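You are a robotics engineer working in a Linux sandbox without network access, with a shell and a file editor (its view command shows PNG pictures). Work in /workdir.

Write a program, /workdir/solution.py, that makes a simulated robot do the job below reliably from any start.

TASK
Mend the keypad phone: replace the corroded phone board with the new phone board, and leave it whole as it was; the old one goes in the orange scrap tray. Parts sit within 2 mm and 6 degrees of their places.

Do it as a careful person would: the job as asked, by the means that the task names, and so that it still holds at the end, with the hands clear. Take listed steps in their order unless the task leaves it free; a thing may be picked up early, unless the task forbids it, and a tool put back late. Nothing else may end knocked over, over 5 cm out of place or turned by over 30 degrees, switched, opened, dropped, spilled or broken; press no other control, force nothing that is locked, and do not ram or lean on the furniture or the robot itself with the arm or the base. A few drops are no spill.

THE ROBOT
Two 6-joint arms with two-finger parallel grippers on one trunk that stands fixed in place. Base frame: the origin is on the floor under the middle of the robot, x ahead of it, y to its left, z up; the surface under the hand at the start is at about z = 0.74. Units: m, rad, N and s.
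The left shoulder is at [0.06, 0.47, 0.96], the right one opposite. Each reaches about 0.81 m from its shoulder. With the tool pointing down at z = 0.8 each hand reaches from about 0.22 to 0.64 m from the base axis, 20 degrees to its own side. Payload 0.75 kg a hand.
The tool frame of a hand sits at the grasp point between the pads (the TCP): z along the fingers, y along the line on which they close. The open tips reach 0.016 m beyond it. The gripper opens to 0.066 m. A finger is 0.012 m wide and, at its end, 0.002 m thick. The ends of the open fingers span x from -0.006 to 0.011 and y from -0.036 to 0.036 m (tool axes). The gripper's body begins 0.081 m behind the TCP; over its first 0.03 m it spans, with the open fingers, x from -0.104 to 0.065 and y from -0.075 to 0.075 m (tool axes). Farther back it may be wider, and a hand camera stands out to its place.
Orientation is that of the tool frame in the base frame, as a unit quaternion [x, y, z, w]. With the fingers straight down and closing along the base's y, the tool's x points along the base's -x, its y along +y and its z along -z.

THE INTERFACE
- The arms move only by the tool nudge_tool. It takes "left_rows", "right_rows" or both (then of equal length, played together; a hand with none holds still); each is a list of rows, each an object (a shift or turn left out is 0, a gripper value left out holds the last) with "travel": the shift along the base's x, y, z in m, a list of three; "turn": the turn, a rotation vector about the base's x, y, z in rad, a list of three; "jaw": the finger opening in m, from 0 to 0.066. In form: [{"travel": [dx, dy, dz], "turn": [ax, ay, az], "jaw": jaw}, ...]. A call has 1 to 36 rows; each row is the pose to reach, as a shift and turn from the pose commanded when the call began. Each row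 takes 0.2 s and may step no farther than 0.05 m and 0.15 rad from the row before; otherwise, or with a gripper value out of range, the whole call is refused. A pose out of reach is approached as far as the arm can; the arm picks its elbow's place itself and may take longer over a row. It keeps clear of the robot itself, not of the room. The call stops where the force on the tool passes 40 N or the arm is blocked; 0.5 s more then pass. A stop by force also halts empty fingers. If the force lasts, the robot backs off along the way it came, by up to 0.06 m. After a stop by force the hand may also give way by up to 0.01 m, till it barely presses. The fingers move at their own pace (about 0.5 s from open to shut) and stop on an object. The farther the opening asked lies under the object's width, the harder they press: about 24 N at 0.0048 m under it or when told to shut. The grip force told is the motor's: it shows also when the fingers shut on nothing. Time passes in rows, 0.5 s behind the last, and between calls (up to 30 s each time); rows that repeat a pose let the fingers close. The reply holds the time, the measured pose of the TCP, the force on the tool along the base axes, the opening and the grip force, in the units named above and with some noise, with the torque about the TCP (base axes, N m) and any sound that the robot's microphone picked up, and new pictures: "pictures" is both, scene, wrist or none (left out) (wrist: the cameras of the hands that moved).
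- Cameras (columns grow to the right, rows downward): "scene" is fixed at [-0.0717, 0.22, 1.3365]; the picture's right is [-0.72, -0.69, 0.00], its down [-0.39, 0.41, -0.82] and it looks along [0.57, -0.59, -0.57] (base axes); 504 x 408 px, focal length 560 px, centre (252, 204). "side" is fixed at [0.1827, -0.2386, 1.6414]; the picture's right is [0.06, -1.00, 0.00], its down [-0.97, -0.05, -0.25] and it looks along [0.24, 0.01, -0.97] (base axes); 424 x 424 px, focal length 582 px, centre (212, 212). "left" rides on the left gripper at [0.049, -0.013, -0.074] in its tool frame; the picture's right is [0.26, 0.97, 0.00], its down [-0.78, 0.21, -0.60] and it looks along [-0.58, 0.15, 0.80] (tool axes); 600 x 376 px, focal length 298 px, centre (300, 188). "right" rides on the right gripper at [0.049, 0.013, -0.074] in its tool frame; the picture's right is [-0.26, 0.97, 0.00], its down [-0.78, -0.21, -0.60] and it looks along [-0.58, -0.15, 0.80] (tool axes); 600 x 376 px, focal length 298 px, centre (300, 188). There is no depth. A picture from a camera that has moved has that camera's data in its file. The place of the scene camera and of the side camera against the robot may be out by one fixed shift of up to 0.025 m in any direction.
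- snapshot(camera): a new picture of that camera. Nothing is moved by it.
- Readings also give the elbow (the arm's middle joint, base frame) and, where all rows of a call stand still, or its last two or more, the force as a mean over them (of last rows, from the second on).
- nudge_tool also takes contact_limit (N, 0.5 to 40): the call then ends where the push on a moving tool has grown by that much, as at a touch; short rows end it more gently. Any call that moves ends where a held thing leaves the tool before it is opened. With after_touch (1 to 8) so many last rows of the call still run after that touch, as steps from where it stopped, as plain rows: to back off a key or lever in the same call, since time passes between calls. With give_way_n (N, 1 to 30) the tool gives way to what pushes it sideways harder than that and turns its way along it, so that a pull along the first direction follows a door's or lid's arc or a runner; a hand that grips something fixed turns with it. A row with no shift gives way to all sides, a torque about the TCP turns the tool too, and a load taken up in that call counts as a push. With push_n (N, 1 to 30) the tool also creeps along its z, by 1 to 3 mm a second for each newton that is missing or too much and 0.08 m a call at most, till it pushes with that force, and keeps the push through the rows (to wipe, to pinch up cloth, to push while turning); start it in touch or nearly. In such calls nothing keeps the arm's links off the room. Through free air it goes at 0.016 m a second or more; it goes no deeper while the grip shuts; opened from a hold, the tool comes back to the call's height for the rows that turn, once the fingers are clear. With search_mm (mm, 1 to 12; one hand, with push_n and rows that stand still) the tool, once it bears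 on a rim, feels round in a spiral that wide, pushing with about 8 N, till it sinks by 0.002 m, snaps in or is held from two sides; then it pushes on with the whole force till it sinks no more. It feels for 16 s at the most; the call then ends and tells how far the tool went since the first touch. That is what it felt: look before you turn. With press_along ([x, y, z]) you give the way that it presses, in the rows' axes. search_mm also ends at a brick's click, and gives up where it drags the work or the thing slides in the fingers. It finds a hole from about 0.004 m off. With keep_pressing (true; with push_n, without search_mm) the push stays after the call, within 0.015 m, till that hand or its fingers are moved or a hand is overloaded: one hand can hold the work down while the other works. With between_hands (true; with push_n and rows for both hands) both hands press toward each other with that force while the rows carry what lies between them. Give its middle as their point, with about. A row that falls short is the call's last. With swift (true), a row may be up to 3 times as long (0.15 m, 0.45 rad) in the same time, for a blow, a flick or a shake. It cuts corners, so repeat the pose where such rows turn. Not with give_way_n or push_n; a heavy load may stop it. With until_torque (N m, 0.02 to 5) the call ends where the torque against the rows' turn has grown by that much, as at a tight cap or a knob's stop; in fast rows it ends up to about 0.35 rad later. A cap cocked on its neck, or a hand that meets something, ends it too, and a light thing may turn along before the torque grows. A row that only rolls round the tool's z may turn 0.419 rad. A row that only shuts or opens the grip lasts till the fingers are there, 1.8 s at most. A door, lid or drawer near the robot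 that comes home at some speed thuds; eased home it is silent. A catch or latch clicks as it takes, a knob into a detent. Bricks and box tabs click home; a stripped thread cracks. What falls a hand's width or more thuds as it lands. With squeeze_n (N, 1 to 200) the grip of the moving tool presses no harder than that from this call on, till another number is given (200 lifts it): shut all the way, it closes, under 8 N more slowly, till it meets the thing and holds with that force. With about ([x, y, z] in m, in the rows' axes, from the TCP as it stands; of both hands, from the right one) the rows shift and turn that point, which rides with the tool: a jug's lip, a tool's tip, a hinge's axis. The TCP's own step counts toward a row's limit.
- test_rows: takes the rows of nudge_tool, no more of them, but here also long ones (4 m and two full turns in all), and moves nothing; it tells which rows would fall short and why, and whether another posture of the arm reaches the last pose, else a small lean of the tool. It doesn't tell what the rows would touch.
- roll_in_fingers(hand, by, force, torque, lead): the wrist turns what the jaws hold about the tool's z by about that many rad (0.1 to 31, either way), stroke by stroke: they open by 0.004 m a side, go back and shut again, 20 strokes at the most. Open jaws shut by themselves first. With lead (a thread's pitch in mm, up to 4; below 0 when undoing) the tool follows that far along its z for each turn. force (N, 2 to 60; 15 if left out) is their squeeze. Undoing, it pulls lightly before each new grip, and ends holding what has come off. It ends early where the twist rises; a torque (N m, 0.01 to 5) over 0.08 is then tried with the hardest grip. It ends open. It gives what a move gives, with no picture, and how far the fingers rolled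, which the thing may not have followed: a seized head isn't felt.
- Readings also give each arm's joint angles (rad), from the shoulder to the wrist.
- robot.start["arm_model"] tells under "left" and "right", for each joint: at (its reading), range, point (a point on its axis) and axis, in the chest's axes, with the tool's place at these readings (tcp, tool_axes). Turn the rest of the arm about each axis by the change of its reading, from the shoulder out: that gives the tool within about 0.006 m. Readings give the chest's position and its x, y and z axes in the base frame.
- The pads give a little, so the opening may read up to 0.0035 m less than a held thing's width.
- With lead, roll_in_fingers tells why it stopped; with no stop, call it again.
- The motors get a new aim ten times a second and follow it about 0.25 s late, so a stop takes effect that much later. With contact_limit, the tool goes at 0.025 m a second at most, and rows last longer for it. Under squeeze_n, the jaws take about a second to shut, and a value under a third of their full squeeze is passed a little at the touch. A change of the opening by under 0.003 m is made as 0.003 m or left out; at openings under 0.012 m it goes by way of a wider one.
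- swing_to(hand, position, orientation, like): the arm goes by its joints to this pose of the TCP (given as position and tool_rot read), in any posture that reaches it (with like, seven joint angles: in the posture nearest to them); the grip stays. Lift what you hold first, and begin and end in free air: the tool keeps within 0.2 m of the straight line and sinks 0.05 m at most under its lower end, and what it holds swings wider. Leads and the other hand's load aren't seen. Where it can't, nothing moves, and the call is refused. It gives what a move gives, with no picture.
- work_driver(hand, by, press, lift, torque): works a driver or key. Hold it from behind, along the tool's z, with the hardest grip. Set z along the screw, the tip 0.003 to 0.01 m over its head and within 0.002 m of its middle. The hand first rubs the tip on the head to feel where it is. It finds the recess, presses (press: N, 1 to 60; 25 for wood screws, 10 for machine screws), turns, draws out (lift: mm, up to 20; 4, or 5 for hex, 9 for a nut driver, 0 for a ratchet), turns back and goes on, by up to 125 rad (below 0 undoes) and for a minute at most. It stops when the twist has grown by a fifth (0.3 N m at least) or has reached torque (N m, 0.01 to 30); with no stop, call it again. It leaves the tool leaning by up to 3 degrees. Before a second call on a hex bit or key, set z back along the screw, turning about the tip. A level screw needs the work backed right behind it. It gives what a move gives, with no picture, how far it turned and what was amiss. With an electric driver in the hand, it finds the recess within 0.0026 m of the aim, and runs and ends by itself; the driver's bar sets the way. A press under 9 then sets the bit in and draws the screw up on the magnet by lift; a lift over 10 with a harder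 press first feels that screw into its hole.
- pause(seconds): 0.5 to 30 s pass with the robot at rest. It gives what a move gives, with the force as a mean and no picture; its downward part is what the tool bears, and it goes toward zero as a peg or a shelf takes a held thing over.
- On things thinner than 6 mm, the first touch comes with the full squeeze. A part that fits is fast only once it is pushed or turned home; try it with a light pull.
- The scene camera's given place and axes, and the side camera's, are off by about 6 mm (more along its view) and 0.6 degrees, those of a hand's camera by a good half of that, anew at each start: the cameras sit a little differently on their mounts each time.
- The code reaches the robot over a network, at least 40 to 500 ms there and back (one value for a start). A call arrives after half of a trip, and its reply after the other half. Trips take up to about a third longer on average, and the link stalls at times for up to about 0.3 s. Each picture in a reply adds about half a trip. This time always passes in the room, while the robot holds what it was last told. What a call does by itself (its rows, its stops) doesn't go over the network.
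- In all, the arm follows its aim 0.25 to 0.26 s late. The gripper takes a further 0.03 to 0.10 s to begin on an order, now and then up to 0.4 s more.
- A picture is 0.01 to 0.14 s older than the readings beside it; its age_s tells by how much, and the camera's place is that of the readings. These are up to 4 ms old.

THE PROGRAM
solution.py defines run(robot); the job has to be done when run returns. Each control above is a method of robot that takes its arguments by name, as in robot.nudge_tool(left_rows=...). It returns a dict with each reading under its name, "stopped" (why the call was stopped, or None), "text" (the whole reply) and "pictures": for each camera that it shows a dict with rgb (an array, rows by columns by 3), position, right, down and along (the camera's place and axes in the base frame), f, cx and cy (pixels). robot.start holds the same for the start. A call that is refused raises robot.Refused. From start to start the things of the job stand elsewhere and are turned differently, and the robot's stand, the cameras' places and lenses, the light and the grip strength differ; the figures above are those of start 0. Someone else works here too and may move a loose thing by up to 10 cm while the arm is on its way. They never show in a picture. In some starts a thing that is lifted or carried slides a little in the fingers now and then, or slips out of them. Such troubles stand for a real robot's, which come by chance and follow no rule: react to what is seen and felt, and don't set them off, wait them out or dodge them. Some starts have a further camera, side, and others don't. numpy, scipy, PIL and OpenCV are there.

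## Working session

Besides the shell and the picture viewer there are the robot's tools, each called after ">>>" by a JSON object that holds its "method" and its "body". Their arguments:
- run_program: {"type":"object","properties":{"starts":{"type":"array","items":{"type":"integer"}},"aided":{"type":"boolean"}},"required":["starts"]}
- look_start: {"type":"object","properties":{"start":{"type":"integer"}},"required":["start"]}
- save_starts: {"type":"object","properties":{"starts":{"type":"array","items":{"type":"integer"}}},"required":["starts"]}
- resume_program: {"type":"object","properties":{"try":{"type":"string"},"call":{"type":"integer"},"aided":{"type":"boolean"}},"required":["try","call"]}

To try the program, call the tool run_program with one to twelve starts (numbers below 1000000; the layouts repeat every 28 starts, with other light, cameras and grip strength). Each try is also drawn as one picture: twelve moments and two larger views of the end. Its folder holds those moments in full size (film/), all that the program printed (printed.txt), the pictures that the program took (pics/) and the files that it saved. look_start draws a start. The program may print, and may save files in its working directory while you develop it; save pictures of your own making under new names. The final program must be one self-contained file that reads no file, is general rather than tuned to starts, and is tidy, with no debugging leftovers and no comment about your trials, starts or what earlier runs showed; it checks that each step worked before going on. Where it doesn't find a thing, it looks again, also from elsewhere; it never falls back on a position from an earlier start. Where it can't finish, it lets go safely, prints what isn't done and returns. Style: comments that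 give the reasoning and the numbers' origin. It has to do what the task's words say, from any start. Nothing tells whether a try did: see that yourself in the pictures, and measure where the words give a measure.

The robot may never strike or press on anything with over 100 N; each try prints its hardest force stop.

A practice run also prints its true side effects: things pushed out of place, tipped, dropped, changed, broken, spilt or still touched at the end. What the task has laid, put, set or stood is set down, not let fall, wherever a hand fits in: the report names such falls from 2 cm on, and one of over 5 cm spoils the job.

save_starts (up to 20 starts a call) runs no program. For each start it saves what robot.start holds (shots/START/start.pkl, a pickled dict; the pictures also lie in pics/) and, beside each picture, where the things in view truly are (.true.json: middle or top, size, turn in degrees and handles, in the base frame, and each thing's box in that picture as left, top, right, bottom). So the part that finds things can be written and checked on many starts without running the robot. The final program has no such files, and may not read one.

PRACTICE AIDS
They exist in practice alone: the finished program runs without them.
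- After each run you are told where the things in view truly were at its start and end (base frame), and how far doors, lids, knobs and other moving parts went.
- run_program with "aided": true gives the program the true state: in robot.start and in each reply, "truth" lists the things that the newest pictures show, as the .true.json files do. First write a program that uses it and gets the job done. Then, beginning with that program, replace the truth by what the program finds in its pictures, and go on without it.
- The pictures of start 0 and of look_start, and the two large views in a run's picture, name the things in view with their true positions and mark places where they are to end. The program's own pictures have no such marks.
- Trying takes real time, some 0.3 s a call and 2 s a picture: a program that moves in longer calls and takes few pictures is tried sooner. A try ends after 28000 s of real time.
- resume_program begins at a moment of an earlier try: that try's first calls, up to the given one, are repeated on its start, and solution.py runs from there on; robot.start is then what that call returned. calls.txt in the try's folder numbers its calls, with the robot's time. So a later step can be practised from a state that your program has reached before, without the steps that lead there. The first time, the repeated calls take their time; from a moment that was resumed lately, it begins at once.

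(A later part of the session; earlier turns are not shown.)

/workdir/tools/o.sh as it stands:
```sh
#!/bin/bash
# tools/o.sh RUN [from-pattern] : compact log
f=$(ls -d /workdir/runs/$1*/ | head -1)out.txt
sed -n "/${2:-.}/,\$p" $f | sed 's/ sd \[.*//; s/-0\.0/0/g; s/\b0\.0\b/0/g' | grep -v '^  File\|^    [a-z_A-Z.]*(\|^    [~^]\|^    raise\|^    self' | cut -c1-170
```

```bash
cd /workdir && tools/o.sh 022_start1 'STEP 9' | head -170
```

```text
STEP 9 front cover
    move c411 travel<visit<locate [9.0 -178.4 -0.4|0.1 -0.3 -1.1] err [0.6 -3.0 0.2|-0.3 0.5 -0.1] b 0.1 w 44.2
  #76 c412 measure<spot<visit front cover 134 1.00  d [0.4 1.1 -0.2|0.4 -0.2 0.1] hand [0.6 -3.7 53.8|-0.7 0.9 -0.1]
    move c413 pick<fit [-0.2 4.1 -40.7|0.7 -0.9 0.1] err [-0.9 1.9 1.3|0.3 0 0.2] b 1.6 w 61.2
  #77 c414 measure<sight<pick front cover 185 1.00  d [0 -1.1 0.5|0 -0.2 -0.2] hand [-0.8 3.1 13.9|0.2 0.2 0.4]
    settle 1 calls [-0.9 3.0 2.8|0.2 0.2 0.4] -> [0.6 0.2 -0.3|-0.1 0 -0.4] b 0.6
    move c416 pick<fit [-0.6 -0.2 -9.3|0.1 0 0.4] err [0.7 0.5 0.7|0 -0.1 -0.4] b 1.2 w 61.2
    settle 8 calls [0.7 0.5 2.2|0 -0.1 -0.4] -> [-0.2 -0.1 0.3|0 -0.3 0.1] b 0.2
  #78 c426 measure<sight<pick front cover 167 1.00  d [0.1 -0.4 -0.2|0.1 -0.1 0.1] hand [-0.3 0.3 0.6|-0.1 -0.3 0.1]
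    settle 5 calls [-0.3 0.3 0.6|-0.1 -0.3 0.1] -> [-0.7 -0.3 -0.3|0 -0.5 -0.2] b -0.1
  #79 c433 measure<sight<pick front cover 165 1.00  d [-0.1 0.2 -0.1|0.1 0 -0.1] hand [-0.5 -0.6 -0.2|-0.1 -0.5 -0.1]
    jaws c434 [0.9 -0.1 0.1|-0.1 -0.2 0] w 51.0 g 22.4 b 0
    move c435 pick<fit [0 0 4.0|0 0 0] err [-0.1 -0.2 -0.7|0 -0.1 -0.1] b -0.9 w 51.0
    move c436 pick<fit [0.1 0.2 4.7|0 0.1 0.1] err [-1.3 -0.3 -2.0|0 0.3 0] b -1.7 w 51.0
  #80 c437 check_hold<look<pick front cover 139 1.00  d [0.1 -0.7 0.9|-0.9 0.1 0] hand [0.3 0.1 -1.1|0.7 -0.8 -0.2]
    move c438 travel<visit<insert [0 0 36.3|0 0 0] err [0.3 0.5 0.4|0.1 0.2 0.1] b -2.0 w 51.0
    move c439 travel<visit<insert [30.2 179.2 -0.8|0.3 0 0.3] err [0.5 1.3 2.3|0.1 -0.8 -0.2] b -0.9 w 51.0
  #81 c440 check_hold<look<visit front cover 139 1.00  d [0.1 0 0|-0.5 0.1 -0.1] hand [0.2 0.1 -1.0|1.2 -0.9 -0.1]
  #81 c440 measure<spot<visit phone 390 0.97  d [0.2 -0.2 -0.1|0.2 0 0.1] hand [0.5 1.7 60.6|0.6 -1.6 -0.5]
    move c441 insert<fit [-0.3 -1.6 -14.2|0.5 0.7 0.4] err [1.0 -1.0 -1.6|0.3 0 0.2] b 0.6 w 51.0
  #82 c442 check_hold<look<see_seat front cover 138 0.99  d [0 0 0|-0.2 -0.1 0] hand [0.2 0.1 -1.1|1.4 -0.8 -0.1]
  #82 c442 measure<see_seat<line_up phone 275 0.94  d [0.2 -0.1 0.1|0 0 -0.2] hand [1.0 -0.9 44.8|1.5 -0.9 0.3]
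  OFF c442 front cover [0.8 -0.9 6.4|0.1 -0.1 0.4] b 0.6
    settle 0 calls [0.2 -1.3 1.4|0.1 -0.1 0.4] -> [0.2 -1.3 1.4|0.1 -0.1 0.4] b 0.6
    settle 12 calls [0.2 -1.3 1.4|0.1 -0.1 0.4] -> [0 -0.2 0.8|0.4 0.1 -0.1] b -0.3
  #83 c455 check_hold<look<see_seat front cover 139 1.00  d [0 0 0|-0.1 0 0] hand [0.2 0.1 -1.0|1.4 -0.9 -0.1]
  #83 c455 measure<see_seat<line_up phone 299 0.92  d [0.1 -0.1 0.1|-0.1 0 0] hand [0.9 0.3 44.1|1.8 -0.8 -0.2]
  OFF c455 front cover [0.7 0.2 5.7|0.4 0.1 -0.1] b -0.3
    sink c456 4.2 [1.2 0.3 0.1|0.1 -0.2 0] b 0.4 [-0.45 02  0.67]
    sink c457 1.5 [0 0 -0.2|0 0 0] b 0.1 [-1.45 -0.7   0.63]
    sink c458 2.8 [0.1 0 0|0 0 0] b -0.4 [-1.89 -0.79  0.32]
    sink c459 4.3 [0.7 0.2 -0.2|0.1 -0.1 0] b 0.3 [-0.1  -0.22  0.51]
    sink c460 5.6 [-0.3 -0.4 -1.9|0 0.1 0] b 0.2 [-1.43 -0.55  0.93]
    sink c461 5.2 [0 0.2 -1.5|-0.1 0 0] b 0.3 [-1.59 -0.59  0.82]
    sink c462 5.2 [0 -0.2 -0.8|0 0.1 0] b 1.6 [-2.51 -0.76  2.71]
    sink c463 5.9 [0.3 0.1 -0.3|0 -0.1 0.1] b 2.1 [-1.43 -0.23  2.96]
    sink c464 7.1 [0.1 0.1 -0.1|0.1 0 0.1] b 4.9 [-1.93 -0.75  6.08]
  #84 c465 check_hold<look<see_seat front cover 137 0.99  d [-0.1 0 0|0.1 0.6 0.1] hand [0.3 0.1 -1.1|1.3 -1.4 -0.2]
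  #84 c465 measure<see_seat<went_in phone 249 0.93  d [0.3 -0.2 0.1|0 0 0.1] hand [2.6 0.9 39.1|2.0 -1.0 -0.1]
  OFF c465 front cover [2.3 0.8 0.7|0.7 0.4 0.1] b 4.9
    press c466 [0.3 0.1 -0.3|0 -0.1 0] b 6.5
    press c467 [0.1 -0.1 -0.1|0 0 -0.1] b 7.4
    press c468 [0.3 -0.2 -0.4|0 0 -0.1] b 11.0
    press c469 [0.1 0 0|0 -0.1 0] b 12.2
    press c470 [0.3 0.1 -0.1|0.1 -0.1 -0.1] b 13.0
    press c471 [0.1 0.1 -0.2|0 0 0] b 15.2
    press c472 [0.2 0 0|0.1 -0.1 0] b 17.2
    press c473 [0 0 -0.1|0 0 0] b 18.6
    press c474 [0.2 0 -0.3|0 -0.1 0] b 18.1
    press c475 [0.5 -0.2 -0.5|0.1 -0.1 0] b 19.2
    press c476 [0.4 0.3 -0.4|0 -0.1 0] b 19.6
    press c477 [0.4 -0.2 -0.9|0 -0.1 0] b 19.7
    press c478 [0.5 0 -1.3|0 -0.1 0] b 20.1
    press c479 [0.2 0 -0.4|0 0 0.1] b 21.0
    press c480 [0 0 -0.1|0 0 0] b 24.9
    press c481 [0.1 -0.1 0|0 0 0] b 27.0
   !! 482 None stopped in row 6 (right hand): the force on the tool passed its limit at 43 N (the reading
PRINT c482 a move was stopped: stopped in row 6 (right hand): the force on the tool passed its limit 
    move c484 travel<visit<insert [0 0 24.6|0 0 0] err [-0.5 -0.4 -4.4|-0.4 0.7 0] b -2.0 w 51.0
    move c485 travel<visit<insert [-5.3 -0.5 3.6|-0.6 -0.3 0.1] err [-0.2 -0.5 -0.3|0.2 -0.3 -0.1] b 0 w 51.0
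  #85 c486 check_hold<look<visit front cover 84 0.61 BAD d [0.9 0.8 0.4|-0.8 -1.0 -0.8] hand [-0.6 -0.7 -1.4|2.2 -0.4 0.6]
  #85 c486 check_hold<look<visit front cover 134 1.00  d [-2.0 0 4.4|-0.2 1.2 -0.2] hand [2.4 0.1 -5.4|1.5 -2.6 0.1]
  #85 c486 measure<spot<visit phone 372 0.93  d [0.5 0.7 -0.1|-0.1 -0.1 0.5] hand [-0.4 -1.1 57.9|1.5 -1.7 -0.8]
    move c487 insert<fit [2.8 1.3 -15.8|0 -1.0 0.8] err [-0.8 -0.2 -0.3|-0.1 0 0.2] b 0.4 w 51.0
  #86 c488 check_hold<look<see_seat front cover 133 1.00  d [-0.1 0 0|0 -0.1 0] hand [2.5 0.1 -5.4|1.6 -2.5 0]
  #86 c488 measure<see_seat<line_up phone 275 0.94  d [0.1 -0.6 -0.1|0.1 0 -0.1] hand [1.5 0.6 42.0|1.4 -2.5 0.4]
  OFF c488 front cover [-1.0 0.5 7.9|-0.2 0 0.4] b 0.4
    settle 2 calls [-1.6 0.1 2.9|-0.2 0 0.4] -> [0.3 0.5 -0.3|0.4 -0.2 0] b 0
    settle 4 calls [0.3 0.5 -0.3|0.4 -0.2 0] -> [0.3 0.1 -0.1|0.3 -0.2 0] b 1.1
  #87 c495 check_hold<look<see_seat front cover 133 1.00  d [0 0 0|0 0 0] hand [2.5 0.1 -5.5|1.6 -2.5 0]
  #87 c495 measure<see_seat<line_up phone 267 0.91  d [0 -0.2 0|0.2 0 -0.1] hand [3.4 0.8 39.0|1.6 -2.8 0.2]
  OFF c495 front cover [0.9 0.7 4.9|0.1 -0.2 0.2] b 1.1
    sink c496 3.4 [-2.2 -0.4 -3.3|-0.4 0.6 0.1] b 0.3 [-0.64 -0.35  0.47]
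    sink c497 1.5 [0 0 -0.4|0 0 0] b 0.8 [02  0.11  0.9 ]
    sink c498 2.6 [0.5 0.2 -0.8|0.1 -0.2 0] b 2.7 [-0.16 -0.15  2.77]
    sink c499 3.3 [0.1 -0.1 -0.1|0 0 0] b 5.7 [-0.53 -0.39  5.98]
  #88 c500 check_hold<look<see_seat front cover 133 1.00  d [0 0 0|0.1 0 0] hand [2.5 0.1 -5.5|1.4 -2.5 0]
  #88 c500 measure<see_seat<went_in phone 214 0.90  d [0.1 -0.1 -0.2|0 0 0] hand [1.7 0.6 34.6|1.4 -2.5 0.3]
  OFF c500 front cover [-0.8 0.5 0.6|-0.1 0.1 0.3] b 5.7
    press c501 [0.2 0 -0.1|0 0 0] b 6.3
    press c502 [0.1 0 -0.1|0 -0.1 0] b 7.7
    press c503 [0.4 -0.1 -0.1|0.1 0 0] b 10.2
    press c504 [0.1 0 -0.1|0 0 0] b 11.0
    press c505 [0.1 0.1 -0.1|0 0 0] b 12.3
    press c506 [0.3 0 -0.2|0 -0.1 0] b 14.4
    press c507 [0 0 0|0 0 0] b 17.4
    press c508 [-0.1 -0.2 0|0 0 -0.1] b 18.7
    press c509 [0.1 -0.1 -0.1|0 -0.1 0] b 20.7
    press c510 [0 0 0|0.1 0 0] b 22.2
    press c511 [0.1 0 0|0 0 -0.1] b 23.4
    press c512 [0.1 0 -0.1|0 0 0] b 25.4
   !! 513 None stopped in row 3 (right hand): the force on the tool passed its limit at 41 N (the reading
PRINT c513 a move was stopped: stopped in row 3 (right hand): the force on the tool passed its limit 
    move c515 travel<set_down<recover [0 0 20.4|0 0 0] err [-0.6 -0.3 -3.9|-0.2 0.3 0] b -2.0 w 51.0
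    move c516 travel<set_down<recover [-30.3 -177.9 3.4|-0.2 0 -0.8] err [0.2 0 -2.4|0 0.5 -0.3] b -0.5 w 51.0
    move c517 set_down<recover [3.5 0.3 -31.4|0 -0.5 0.3] err [-0.7 -0.6 0.8|-0.1 0 -0.1] b 0 w 51.0
    settle 3 calls [1.0 -0.5 5.8|-0.1 0 -0.1] -> [-0.5 -0.4 -0.6|-0.2 0.6 0.2] b -0.1
    sink c521 1.5 [0.2 0.8 -1.9|0.2 0 0.1] b -0.1 [-1.28 06  0.74]
    sink c522 1.5 [0.3 0 -0.5|0 0 0] b 1.4 [-1.93 03  2.33]
    sink c523 2.5 [0.4 0.1 -1.2|0 0.1 0] b 3.0 [-3.96 -0.57  4.73]
    jaws c525 [0.4 -0.1 0.3|0 -0.1 0] w 60.9 g 0 b -0.6
    move c526 let_go<set_down<recover [0 0 15.1|0 0 0] err [0.4 0.6 -2.3|0 0.1 0] b -2.0 w 60.9
    move c527 travel<visit<inspect [0 0 46.0|0 0 0] err [1.2 0.2 0.4|0.1 0.2 -0.1] b -1.5 w 60.9
    move c528 travel<visit<inspect [-16.3 176.7 -0.4|-1.6 1.6 0.5] err [-2.0 1.4 -0.4|0.2 -1.0 -0.1] b -0.8 w 60.9
  #89 c529 measure<spot<visit phone 766 0.92  d [-0.8 0.5 0.5|-0.1 0 0.2] hand [-41.1 1.2 69.4|0 -1.0 -0.2]
  #89 c529 measure<inspect<fit phone 226 0.86  d [-0.7 -0.1 0|-0.1 -0.2 -0.3] hand [-40.2 0.9 69.5|0.1 -0.8 0]
  #89 c529 inspect<fit new board 41 0.95 BAD d [0.3 0.3 0.1|0 0 -0.3] hand [-36.1 0.5 33.2|0.1 -0.8 0.3]
  #89 c529 inspect<fit screen 191 1.00  d [1.0 0.4 -0.4|0.3 0.3 0.4] hand [-62.9 0.3 29.5|-0.2 -1.0 0.3]
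  SEATED True free -0.23 screen [1.0 0.4 -0.4|0.3 0.3 0.4]
  #89 c529 inspect<fit earpiece 43 0.90  d [-0.6 0.4 0|0 0 0.2] hand [-90.1 0 27.7|0.1 -0.8 0.5]
  SEATED True free 0.00 earpiece [-0.6 0.4 0|0 0 0.2]
  #89 c529 inspect<fit keypad 296 1.00  d [0.3 0.5 -0.2|0.5 0.5 -0.3] hand [-11.7 0.6 27.5|-0.3 -1.2 0.4]
  SEATED True free 0.12 keypad [0.3 0.5 -0.2|0.5 0.5 -0.3]
    move c530 travel<visit<locate [13.6 -178.8 0.5|-0.1 0.8 -0.3] err [0.5 -2.5 -1.2|-0.3 0.5 -0.3] b 0 w 60.9
  #90 c531 measure<spot<visit front cover 157 1.00  d [0.3 1.5 0|0.3 -0.9 0.2] hand [0.4 -3.8 52.5|-0.6 0.7 -0.4]
    move c532 pick<fit [-0.2 4.1 -39.4|0.6 -0.7 0.4] err [0.3 0.6 -1.0|-0.3 0.3 0.4] b 0.9 w 60.9
  #91 c533 measure<sight<pick front cover 182 1.00  d [-0.2 -0.9 0.2|0 -0.2 -0.1] hand [0.6 1.5 11.9|-0.3 0.4 0.5]
    settle 1 calls [0.5 1.4 0.8|-0.3 0.4 0.5] -> [0.8 0.2 0.9|-0.2 0.2 0.2] b 1.2
    move c535 pick<fit [-0.8 -0.2 -10.5|0.2 -0.2 -0.2] err [0.6 0.3 4.2|-0.1 -0.1 0.2] b 1.5 w 60.9
    settle 3 calls [0.6 0.3 5.7|-0.1 -0.1 0.2] -> [-0.5 0.2 0.1|0 -0.1 0.2] b 1.0
  #92 c540 measure<sight<pick front cover 166 1.00  d [-0.1 -0.3 0.1|0.1 -0.1 0] hand [-0.5 0.6 0.1|0 0 0.2]
    jaws c541 [-0.2 -0.8 -0.1|-0.2 0 0] w 51.0 g 22.7 b 0.3
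    move c542 pick<fit [0 0 4.0|0 0 0] err [-1.3 0.1 -0.4|0 0.5 0] b -0.8 w 51.0
    move c543 pick<fit [1.3 -0.1 4.4|0 -0.5 0] err [-1.4 -1.2 -0.5|-0.2 0.3 0.1] b -1.2 w 51.0
  #93 c544 check_hold<look<pick front cover 149 0.99  d [0.2 -0.1 0.2|0.5 -0.1 0] hand [-1.0 -0.1 -0.2|-0.7 0.1 0.2]
    move c545 travel<visit<insert [0 0 35.5|0 0 0] err [-1.8 -0.3 -0.1|0 0.5 0.1] b -1.8 w 51.0
    move c546 travel<visit<insert [29.6 179.0 -0.5|-0.6 -0.2 0] err [0.6 2.2 0.6|0.6 -1.0 0.1] b -0.7 w 51.0
  #94 c547 check_hold<look<visit front cover 152 1.00  d [0 0 0|-0.2 0.1 0] hand [-1.0 -0.1 -0.2|-0.6 0 0.2]
  #94 c547 measure<spot<visit phone 391 0.95  d [0.5 0.3 -0.3|0 0 0.1] hand [-0.9 1.7 60.0|-0.1 -0.9 0.2]
    move c548 insert<fit [-0.1 -1.9 -12.7|-0.4 0.8 0.1] err [2.8 -1.2 1.5|0.2 -0.5 -0.2] b -0.5 w 51.0
  #95 c549 check_hold<look<see_seat front cover 152 1.00  d [0 0 0|0.1 0 0] hand [-1.0 -0.1 -0.2|-0.7 0 0.2]
  #95 c549 measure<see_seat<line_up phone 302 0.87  d [0.2 -0.3 0.1|0.1 -0.1 -0.1] hand [1.6 -1.0 48.7|-0.5 -0.5 0.1]
  OFF c549 front cover [2.6 -0.9 9.4|0.2 -0.5 -0.1] b -0.5
    settle 3 calls [2.0 -1.2 4.4|0.2 -0.5 -0.1] -> [-0.7 1.2 -0.6|0 0 0.2] b 0.1
    settle 5 calls [-0.7 1.2 -0.6|0 0 0.2] -> [0 0 0|-0.4 -0.4 -0.4] b 0.7
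  #96 c558 check_hold<look<see_seat front cover 152 1.00  d [0 0 0.1|0 0 0] hand [-1.0 -0.1 -0.3|-0.6 0 0.2]
  #96 c558 measure<see_seat<line_up phone 283 0.93  d [0 0 0|0 0 -0.1] hand [-0.4 0.2 44.3|-1.0 -0.4 0]
  OFF c558 front cover [0.6 0.3 5.1|-0.3 -0.4 -0.2] b 0.7
    sink c559 3.6 [-0.7 -0.6 -0.8|0 0.1 0] b 0.5 [0.17 0.35 0.51]
    sink c560 1.5 [-0.3 -0.1 -0.4|-0.1 0 0] b 0.8 [0.26 0.29 0.75]
    sink c561 2.6 [-0.7 -0.4 -1.0|0 0.1 0] b 1.3 [0.92 0.5  0.97]
    sink c562 3.1 [-0.1 0.4 -1.1|0 0 0] b 2.2 [2.19 1.49 0.89]
    sink c563 3.5 [0.2 -0.3 -0.9|0 0 0] b 2.2 [1.64 0.98 1.36]
    sink c564 4.1 [0.1 0.1 -0.2|0 0 0] b 4.7 [0.99 0.23 4.18]
  #97 c565 check_hold<look<see_seat front cover 153 1.00  d [0 0 0|0 0 0] hand [-1.0 -0.1 -0.3|-0.7 0 0.2]
  #97 c565 measure<see_seat<went_in phone 216 0.91  d [-0.2 -0.4 0|0 -0.1 0] hand [-1.7 -0.3 39.9|-1.1 -0.1 0]
  OFF c565 front cover [-0.7 -0.2 0.7|-0.4 -0.1 -0.2] b 4.7
    press c566 [0.2 0.1 -0.2|0 0 0] b 5.9
    press c567 [0.3 0.1 -0.2|0 0 0] b 7.9
    press c568 [0.2 0.1 0|0 -0.1 0] b 10.2
    press c569 [0.3 0.2 -0.1|0.1 0 0.1] b 10.8
    press c570 [0.3 0.2 -0.2|0 -0.1 0] b 12.9
    press c571 [0.1 0 0|0 0 0] b 14.2
   !! 572 snap None
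    press c572 [-0.3 -0.2 -1.3|0 0.1 -0.2] b 16.3
    jaws c574 [-0.1 -0.1 0.1|-0.1 0 0] w 60.9 g 0 b 0.3
    move c575 let_go<insert<fit [0 0 15.1|0 0 0] err [-1.4 -1.3 0|-0.1 0.1 0] b -1.6 w 60.9
    move c576 travel<visit<inspect [0 0 16.8|0 0 0] err [0.3 0.1 0.3|0 0.1 0] b -1.6 w 60.9
    move c577 travel<visit<inspect [-37.8 1.2 -0.3|1.2 0.1 0.1] err [-0.1 -0.1 1.3|0 0 0.2] b 0 w 60.9
  #98 c578 measure<spot<visit phone 469 0.80  d [-0.4 0.1 0.3|-0.1 0 -0.2] hand [-39.6 -0.4 71.2|0 0.1 0.4]
  #98 c578 measure<inspect<fit phone 117 0.74  d [-0.7 0.3 0.3|-0.2 -0.3 0.3] hand [-38.6 -0.8 71.1|0.3 0.3 0.1]
  #98 c578 inspect<fit front cover 219 1.00  d [1.0 -0.3 -1.2|0.5 0.2 -0.3] hand [-39.6 -0.4 32.6|-0.2 0.1 0.4]
  SEATED True free -0.76 front cover [1.0 -0.3 -1.2|0.5 0.2 -0.3]
    move c579 finish [0 0 50.0|0 0 0] err [-0.7 -0.9 0|-0.2 0 0.2] b -1.5 w 60.9
PRINT c579 calls 579 pics 99 660s
```

```bash
cd /workdir && tools/o.sh 022_start3 'STEP 5' | sed -n 1,110p
```

```text
STEP 5 new board
    move c213 travel<visit<inspect [49.8 -189.4 2.7|-2.0 2.9 0.5] err [-1.1 -0.2 -1.6|1.2 -0.5 0.1] b 0 w 46.2
  #37 c214 measure<spot<visit phone 267 0.97  d [0.4 -0.4 0|-0.1 -0.1 -0.3] hand [38.7 0.4 68.2|1.2 -0.4 0.3]
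  #37 c214 measure<inspect<fit phone 266 0.97  d [0 0 0|0 0 0] hand [38.7 0.4 68.2|1.2 -0.4 0.3]
    move c215 study_pins<fit [-43.2 -0.6 -20.9|-1.2 0.4 -0.3] err [1.2 0.5 -1.3|-0.3 0.2 0] b 0.4 w 46.2
  #38 c216 measure<study_pins<fit phone 210 0.99  d [-0.1 0.4 -0.1|0.1 0 0.2] hand [-3.3 0.2 46.2|-0.4 0.2 -0.1]
    move c217 travel<visit<locate [0 0 24.0|0 0 0] err [-0.3 0.3 0.6|-0.2 0.1 0] b -1.5 w 46.2
    move c218 travel<visit<locate [-31.7 103.0 -0.6|0.5 -0.3 10.9] err [-3.0 1.0 2.0|0.2 -0.1 0.4] b -1.0 w 46.2
  #39 c219 measure<spot<visit new board 261 0.97  d [1.1 2.2 2.9|0.4 0.1 0.3] hand [-4.0 -0.2 61.1|-0.3 -0.2 0]
    move c220 pick<fit [3.7 1.4 -50.4|0.2 0.3 0] err [2.4 -0.8 0|0 -0.2 0.3] b -0.5 w 52.2
  #40 c221 measure<sight<pick new board 273 0.99  d [0.1 -0.3 0.1|0.1 -0.2 0.2] hand [2.1 -0.8 10.6|-0.1 0 0.1]
    settle 2 calls [2.2 -0.5 1.9|-0.1 0 0.1] -> [-0.7 -0.6 -0.8|-0.2 0.2 -0.4] b -0.2
    move c224 pick<fit [0.7 0.6 -6.4|0.2 -0.2 0.4] err [0.3 0.3 0.1|0 -0.2 -0.3] b 0.9 w 52.2
    settle 4 calls [0.3 0.3 1.6|0 -0.2 -0.3] -> [-0.7 -0.4 0.1|-0.2 0.1 0] b -1.6
  #41 c230 measure<sight<pick new board 269 0.98  d [-0.3 0 0.1|0.1 0 0] hand [-0.3 -0.1 0.2|-0.2 0 0]
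    jaws c231 [0.6 0.4 0.2|0.1 -0.1 0] w 42.2 g 12.5 b 0.3
    move c232 pick<fit [0 0 4.0|0 0 0] err [-1.3 -0.2 -0.5|-0.1 0.3 0] b -1.9 w 42.2
    move c233 pick<fit [1.3 0.2 4.5|0.1 -0.3 0] err [0.6 1.0 1.3|0.1 -0.1 0] b -0.9 w 42.2
  #42 c234 check_hold<look<pick new board 248 0.97  d [0.3 0.3 0.3|0.9 -0.1 0] hand [0.2 -0.1 0.1|-1.0 0 0]
    move c235 travel<insert<fit [0 0 34.5|0 0 0] err [0 0.6 -0.8|-0.1 0 -0.1] b -1.6 w 42.2
    move c236 travel<insert<fit [29.4 -107.6 0|-1.4 0.2 -11.1] err [1.7 -1.8 1.9|0.1 -0.5 0.1] b 0.1 w 42.2
    move c237 insert<fit [-1.7 1.8 -10.6|-0.1 0.5 -0.1] err [-1.0 0.7 -1.1|0 0.4 0.2] b -0.1 w 42.2
  #43 c238 check_hold<look<see_seat new board 241 0.94  d [0 -0.1 -0.1|0.1 0.2 -0.1] hand [0.1 -0.1 0.2|-1.1 -0.2 0.1]
  #43 c238 see_seat<line_up<insert phone 83 1.00  d [-0.2 0.2 -0.2|0 0 0.1] hand [-5.2 0.5 45.0|-0.9 0.4 0.2]
  OFF c238 new board [-1.0 0.7 8.4|0.1 0.6 0.1] b -0.1
    settle 2 calls [-1.6 0.3 1.9|0.1 0.6 0.1] -> [-0.6 0.2 -0.1|-0.2 0.3 0] b -0.8
    settle 12 calls [-0.6 0.2 -0.1|-0.2 0.3 0] -> [0.3 0.8 0.5|-0.7 -0.1 0] b -0.6
  #44 c253 check_hold<look<see_seat new board 244 0.95  d [0 0 0|-0.1 0.1 0] hand [0.2 0 0.2|-1.0 -0.2 0.1]
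  #44 c253 see_seat<line_up<insert phone 85 0.99  d [-0.3 0.2 0|0 0 0.1] hand [-3.2 0.9 43.5|-1.7 -0.3 0.1]
  OFF c253 new board [0.9 1.1 7.0|-0.8 0 0] b -0.6
    settle 2 calls [0.2 0.8 0.5|-0.8 0 0] -> [-1.1 -1.1 -0.9|-0.2 0.2 -0.1] b -1.0
    settle 12 calls [-1.1 -1.1 -0.9|-0.2 0.2 -0.1] -> [1.1 0.7 1.0|0 0 0] b -0.2
  #45 c268 check_hold<look<see_seat new board 251 0.98  d [0 0 0|-0.1 0 0] hand [0.1 0 0.2|-0.9 -0.3 0.1]
  #45 c268 see_seat<line_up<insert phone 85 1.00  d [-0.4 0.2 0|0 0 0.1] hand [-2.2 0.8 44.0|-1.0 -0.3 0]
  OFF c268 new board [1.8 1.1 7.5|0 0 0] b -0.2
    settle 0 calls [1.1 0.7 1.0|0 0 0] -> [1.1 0.7 1.0|0 0 0] b -0.2
    settle 8 calls [1.1 0.7 1.0|0 0 0] -> [0 0.1 0.2|-0.6 0 0] b -1.0
  #46 c277 check_hold<look<see_seat new board 249 0.97  d [0 0 0|0.1 0 0] hand [0.2 -0.1 0.3|-1.0 -0.3 0.1]
  #46 c277 see_seat<line_up<insert phone 87 0.99  d [-0.3 0.2 0.1|0 0 0.1] hand [-3.5 0.1 43.1|-1.5 -0.3 0]
  OFF c277 new board [0.5 0.4 6.7|-0.5 0 0] b -1.0
    sink c278 3.7 [0.5 0.1 -2.0|0.1 -0.1 0.1] b 0.9 [1.13 0.28 0.64]
    sink c279 1.5 [-0.2 -0.1 -0.5|-0.1 0 0.3] b 0.2 [-1.26 -0.91  0.69]
    sink c280 2.5 [0.2 0.4 -0.1|0 0 0.1] b 2.2 [-1.8  -0.19  2.96]
    sink c281 3.9 [0 0.2 -0.3|0.1 0 0] b 4.6 [-2.41 -1.76  5.86]
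  #47 c282 check_hold<look<see_seat new board 249 0.97  d [0 0 0.3|0.3 0.3 0.2] hand [0.2 -0.1 0|-1.3 -0.6 -0.1]
  #47 c282 see_seat<went_in<insert phone 106 1.00  d [-0.3 0.3 0.1|0 0 0] hand [-3.0 0.8 40.2|-1.4 -0.4 0.6]
  OFF c282 new board [1.1 1.1 4.0|-0.1 0.2 0.8] b 4.6
  SEATED False held 4.25 new board [1.1 1.1 4.0|-0.1 0.2 0.8]
    rub c283 [-0.7 -0.7 -4.2|-0.1 0.2 0] b 4.0 [-1.5 -1.7  4.9]
  #48 c284 check_hold<look<see_seat new board 103 0.40 BAD d [-1.1 -0.2 0.7|-0.3 -1.0 0.1] hand [1.3 0.2 -0.8|-1.0 0.4 -0.2]
  #48 c284 check_hold<look<see_seat new board 245 0.96  d [-0.3 0.1 3.0|-0.3 2.5 -0.3] hand [0.6 -0.1 -3.0|-1.0 -3.0 0.2]
  #48 c284 see_seat<went_in<insert phone 84 1.00  d [0 0.2 -0.1|0 0 0.1] hand [-3.9 0.1 36.2|-1.6 -0.1 0.6]
  OFF c284 new board [0.1 0.4 2.9|-0.5 2.9 0.4] b 4.0
  SEATED False held 5.59 new board [0.1 0.4 2.9|-0.5 2.9 0.4]
    move c285 insert<fit [0 0 8.9|0 0 0] err [-0.4 0 -0.9|-0.1 0.1 0.2] b -2.1 w 42.2
  #49 c286 check_hold<look<see_seat new board 244 0.96  d [-0.1 0 -0.3|0.1 0.2 -0.1] hand [0.8 -0.1 -2.8|-1.1 -3.2 0.3]
  #49 c286 see_seat<line_up<insert phone 74 0.99  d [-0.2 0.2 -0.1|0 0 0.1] hand [-4.2 0.1 44.2|-1.6 0 0.8]
  OFF c286 new board [-0.4 0.4 10.6|-0.5 3.2 0.6] b -2.1
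    settle 1 calls [-1.2 0 4.1|-0.5 3.2 0.6] -> [1.0 1.3 1.1|-0.1 -0.2 0] b -0.6
    settle 6 calls [1.0 1.3 1.1|-0.1 -0.2 0] -> [0.3 0.2 0.6|-0.3 0 -0.1] b 0
  #50 c294 check_hold<look<see_seat new board 247 0.97  d [0 0 0.1|-0.1 0 0.1] hand [0.7 -0.1 -2.8|-1.1 -3.2 0.3]
  #50 c294 see_seat<line_up<insert phone 85 1.00  d [-0.3 0.6 0.3|0 0 0.2] hand [-2.5 -0.1 40.4|-1.4 -3.2 0]
  OFF c294 new board [0.9 0.6 7.2|-0.4 0 -0.1] b 0
    sink c295 4.2 [0.4 0 -2.2|0 0 -0.1] b 2.0 [-1.12 -0.49  2.58]
    sink c296 1.5 [0.1 0.1 0|0 0 0.1] b 2.6 [-2.7  -1.51  3.62]
    sink c297 3.0 [0.2 0 -0.1|0 0 0.1] b 3.2 [-2.84 -1.73  4.37]
    sink c298 4.4 [-0.1 0.1 -0.7|0 0 0] b 3.9 [-2.88 -1.57  5.15]
  #51 c299 check_hold<look<see_seat new board 241 0.95  d [-0.1 0 0.3|0.7 0 0.1] hand [0.8 -0.2 -3.1|-1.8 -3.2 0.2]
  #51 c299 see_seat<went_in<insert phone 104 0.99  d [-0.6 0.5 0.1|0 0 0.2] hand [-1.7 0.2 37.5|-1.4 -3.2 0.1]
  OFF c299 new board [1.5 0.8 4.5|0.4 0 0.1] b 3.9
  SEATED False held 4.63 new board [1.5 0.8 4.5|0.4 0 0.1]
    rub c300 [2.6 1.3 -1.4|0.3 -0.4 0] b 4.1 [-1.3 -0.4  4.4]
  #52 c301 check_hold<look<see_seat new board 169 0.67  d [-0.3 0 0.9|-0.6 4.3 0.1] hand [1.4 -0.1 -3.9|-1.2 -7.5 0.1]
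  #52 c301 check_hold<look<see_seat new board 246 0.97  d [-0.1 0 1.2|-0.2 5.4 0] hand [1.3 -0.2 -4.2|-1.6 -8.6 0.1]
  #52 c301 see_seat<went_in<insert phone 83 1.00  d [-0.2 0.6 0.1|0 0 0.2] hand [0.6 1.4 36.1|-1.1 -3.6 0.1]
  OFF c301 new board [3.9 2.1 4.3|0.5 5.1 0.1] b 4.1
  SEATED False held 8.91 new board [3.9 2.1 4.3|0.5 5.1 0.1]
    move c302 insert<fit [0 0 9.8|0 0 0] err [1.3 0.2 -0.2|0 -0.2 0] b -1.9 w 42.2
  #53 c303 check_hold<look<see_seat new board 228 0.90  d [0 0 -0.1|0.2 0 -0.1] hand [1.3 -0.2 -4.1|-1.8 -8.7 0.2]
  #53 c303 see_seat<line_up<insert phone 84 1.00  d [-0.2 0.3 0.2|0 0 0.1] hand [1.8 1.8 45.6|-1.1 -3.8 0.2]
  OFF c303 new board [5.1 2.3 13.7|0.7 4.9 0.1] b -1.9
    settle 2 calls [4.9 2.0 7.1|0.6 4.9 0.1] -> [0 0.2 -0.8|0 0 -0.3] b 1.9
    settle 2 calls [0 0.2 -0.8|0 0 -0.3] -> [-0.3 -0.3 -0.4|-0.1 0 -0.1] b -1.0
  #54 c308 check_hold<look<see_seat new board 242 0.96  d [0.1 0 0.2|0 -0.1 0.1] hand [1.2 -0.2 -4.4|-1.8 -8.6 0.1]
  #54 c308 see_seat<line_up<insert phone 100 0.94  d [-1.0 1.1 1.0|0 0 0.2] hand [-2.7 -1.2 37.3|-1.9 -8.7 0]
  OFF c308 new board [-0.4 0.1 6.4|-0.1 -0.1 0] b -1.0
    sink c309 3.4 [0 0 -0.2|0 0.1 0] b 4.4 [-0.96 -0.81  4.66]
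  #55 c310 check_hold<look<see_seat new board 244 0.96  d [0 0 0|-0.1 0 0] hand [1.2 -0.2 -4.4|-1.7 -8.6 0.1]
  #55 c310 see_seat<went_in<insert phone 108 0.95  d [-1.0 1.2 0.9|0 0 0.2] hand [-2.7 -1.3 37.2|-1.9 -8.6 -0.1]
  OFF c310 new board [-0.4 0.1 6.2|-0.2 0 0] b 4.4
  SEATED False held 6.24 new board [-0.4 0.1 6.2|-0.2 0 0]
    rub c311 [1.0 0.4 -0.4|0.2 -0.4 0] b 5.0 [-0.7 -0.8  5.1]
  #56 c312 check_hold<look<see_seat new board 243 0.96  d [0 0 0|-0.1 0 0] hand [1.2 -0.2 -4.4|-1.7 -8.6 0.1]
  #56 c312 see_seat<went_in<insert phone 109 0.96  d [-0.8 1.3 0.6|0 0 0.2] hand [-1.9 -1.1 37.1|-1.7 -8.9 -0.1]
  OFF c312 new board [0.5 0.5 5.8|0 -0.4 0] b 5.0
  SEATED False held 6.21 new board [0.5 0.5 5.8|0 -0.4 0]
    move c313 insert<fit [0 0 4.0|0 0 0] err [-2.0 -0.5 1.3|-0.1 0.2 0] b -1.6 w 42.2
  #57 c314 check_hold<look<see_seat new board 245 0.97  d [0 0 -0.1|0 0 0] hand [1.2 -0.2 -4.3|-1.6 -8.6 0.1]
  #57 c314 see_seat<line_up<insert phone 60 0.92  d [-0.7 1.3 0.9|0 0 0.2] hand [-4.1 -1.5 42.1|-1.8 -8.7 -0.1]
  OFF c314 new board [-1.4 -0.1 11.0|-0.2 -0.1 0] b -1.6
    settle 3 calls [-2.8 -0.5 4.5|-0.1 -0.1 0] -> [-0.6 -0.3 -0.5|0 -0.1 0.2] b 1.9
    settle 1 calls [-0.6 -0.3 -0.5|0 -0.1 0.2] -> [0.4 -0.2 0.3|0.2 -0.2 0] b -0.5
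  #58 c319 check_hold<look<see_seat new board 243 0.96  d [0 0 0.1|0 0 0] hand [1.2 -0.2 -4.4|-1.6 -8.5 0.1]
  #58 c319 see_seat<line_up<insert phone 108 0.96  d [-1.4 1.2 1.0|0 0.1 0.2] hand [-0.1 -1.2 37.8|-1.4 -8.9 -0.1]
  OFF c319 new board [1.8 0.2 6.9|0.2 -0.3 0] b -0.5
    sink c320 3.9 [-0.2 -0.5 -1.1|-0.1 0.1 -0.2] b 4.0 [-2.46 -0.99  4.72]
  #59 c321 check_hold<look<see_seat new board 246 0.97  d [0 0 0|0 0 0] hand [1.2 -0.2 -4.5|-1.6 -8.5 0.1]
  #59 c321 see_seat<went_in<insert phone 107 0.96  d [-0.7 1.1 0.8|-0.1 0 0.1] hand [-1.0 -1.6 36.9|-1.5 -8.7 -0.2]
  OFF c321 new board [1.6 -0.3 5.8|0.1 -0.2 -0.2] b 4.0
  SEATED False held 6.04 new board [1.6 -0.3 5.8|0.1 -0.2 -0.2]
```

```bash
cd /workdir; grep -h "jaws" runs/022_start*/out.txt | awk '{for(i=1;i<=NF;i++) if($i=="w") print $(i+1), $(i+3)}' | awk '$2>3' | sort -n | awk '{printf "%s/%s ", $1,$2}'
```

```text
15.3/7.7 15.3/7.8 15.4/8.3 15.4/9.2 15.4/9.2 15.4/9.8 15.5/8.2 15.5/9.0 34.2/12.8 34.2/13.0 34.3/12.6 34.3/12.9 34.3/13.1 34.3/14.1 34.4/12.7 34.4/12.7 37.1/13.9 37.1/14.3 37.1/16.5 37.2/12.6 37.3/12.8 37.4/12.1 37.4/12.3 37.4/12.9 42.2/12.2 42.2/12.5 42.2/12.5 42.2/12.6 42.2/12.6 42.2/12.8 42.2/13.0 42.2/14.1 42.2/14.8 51.0/21.4 51.0/21.9 51.0/22.0 51.0/22.4 51.0/22.7 51.0/22.7 51.0/22.9 51.1/20.1 51.1/22.3 
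```

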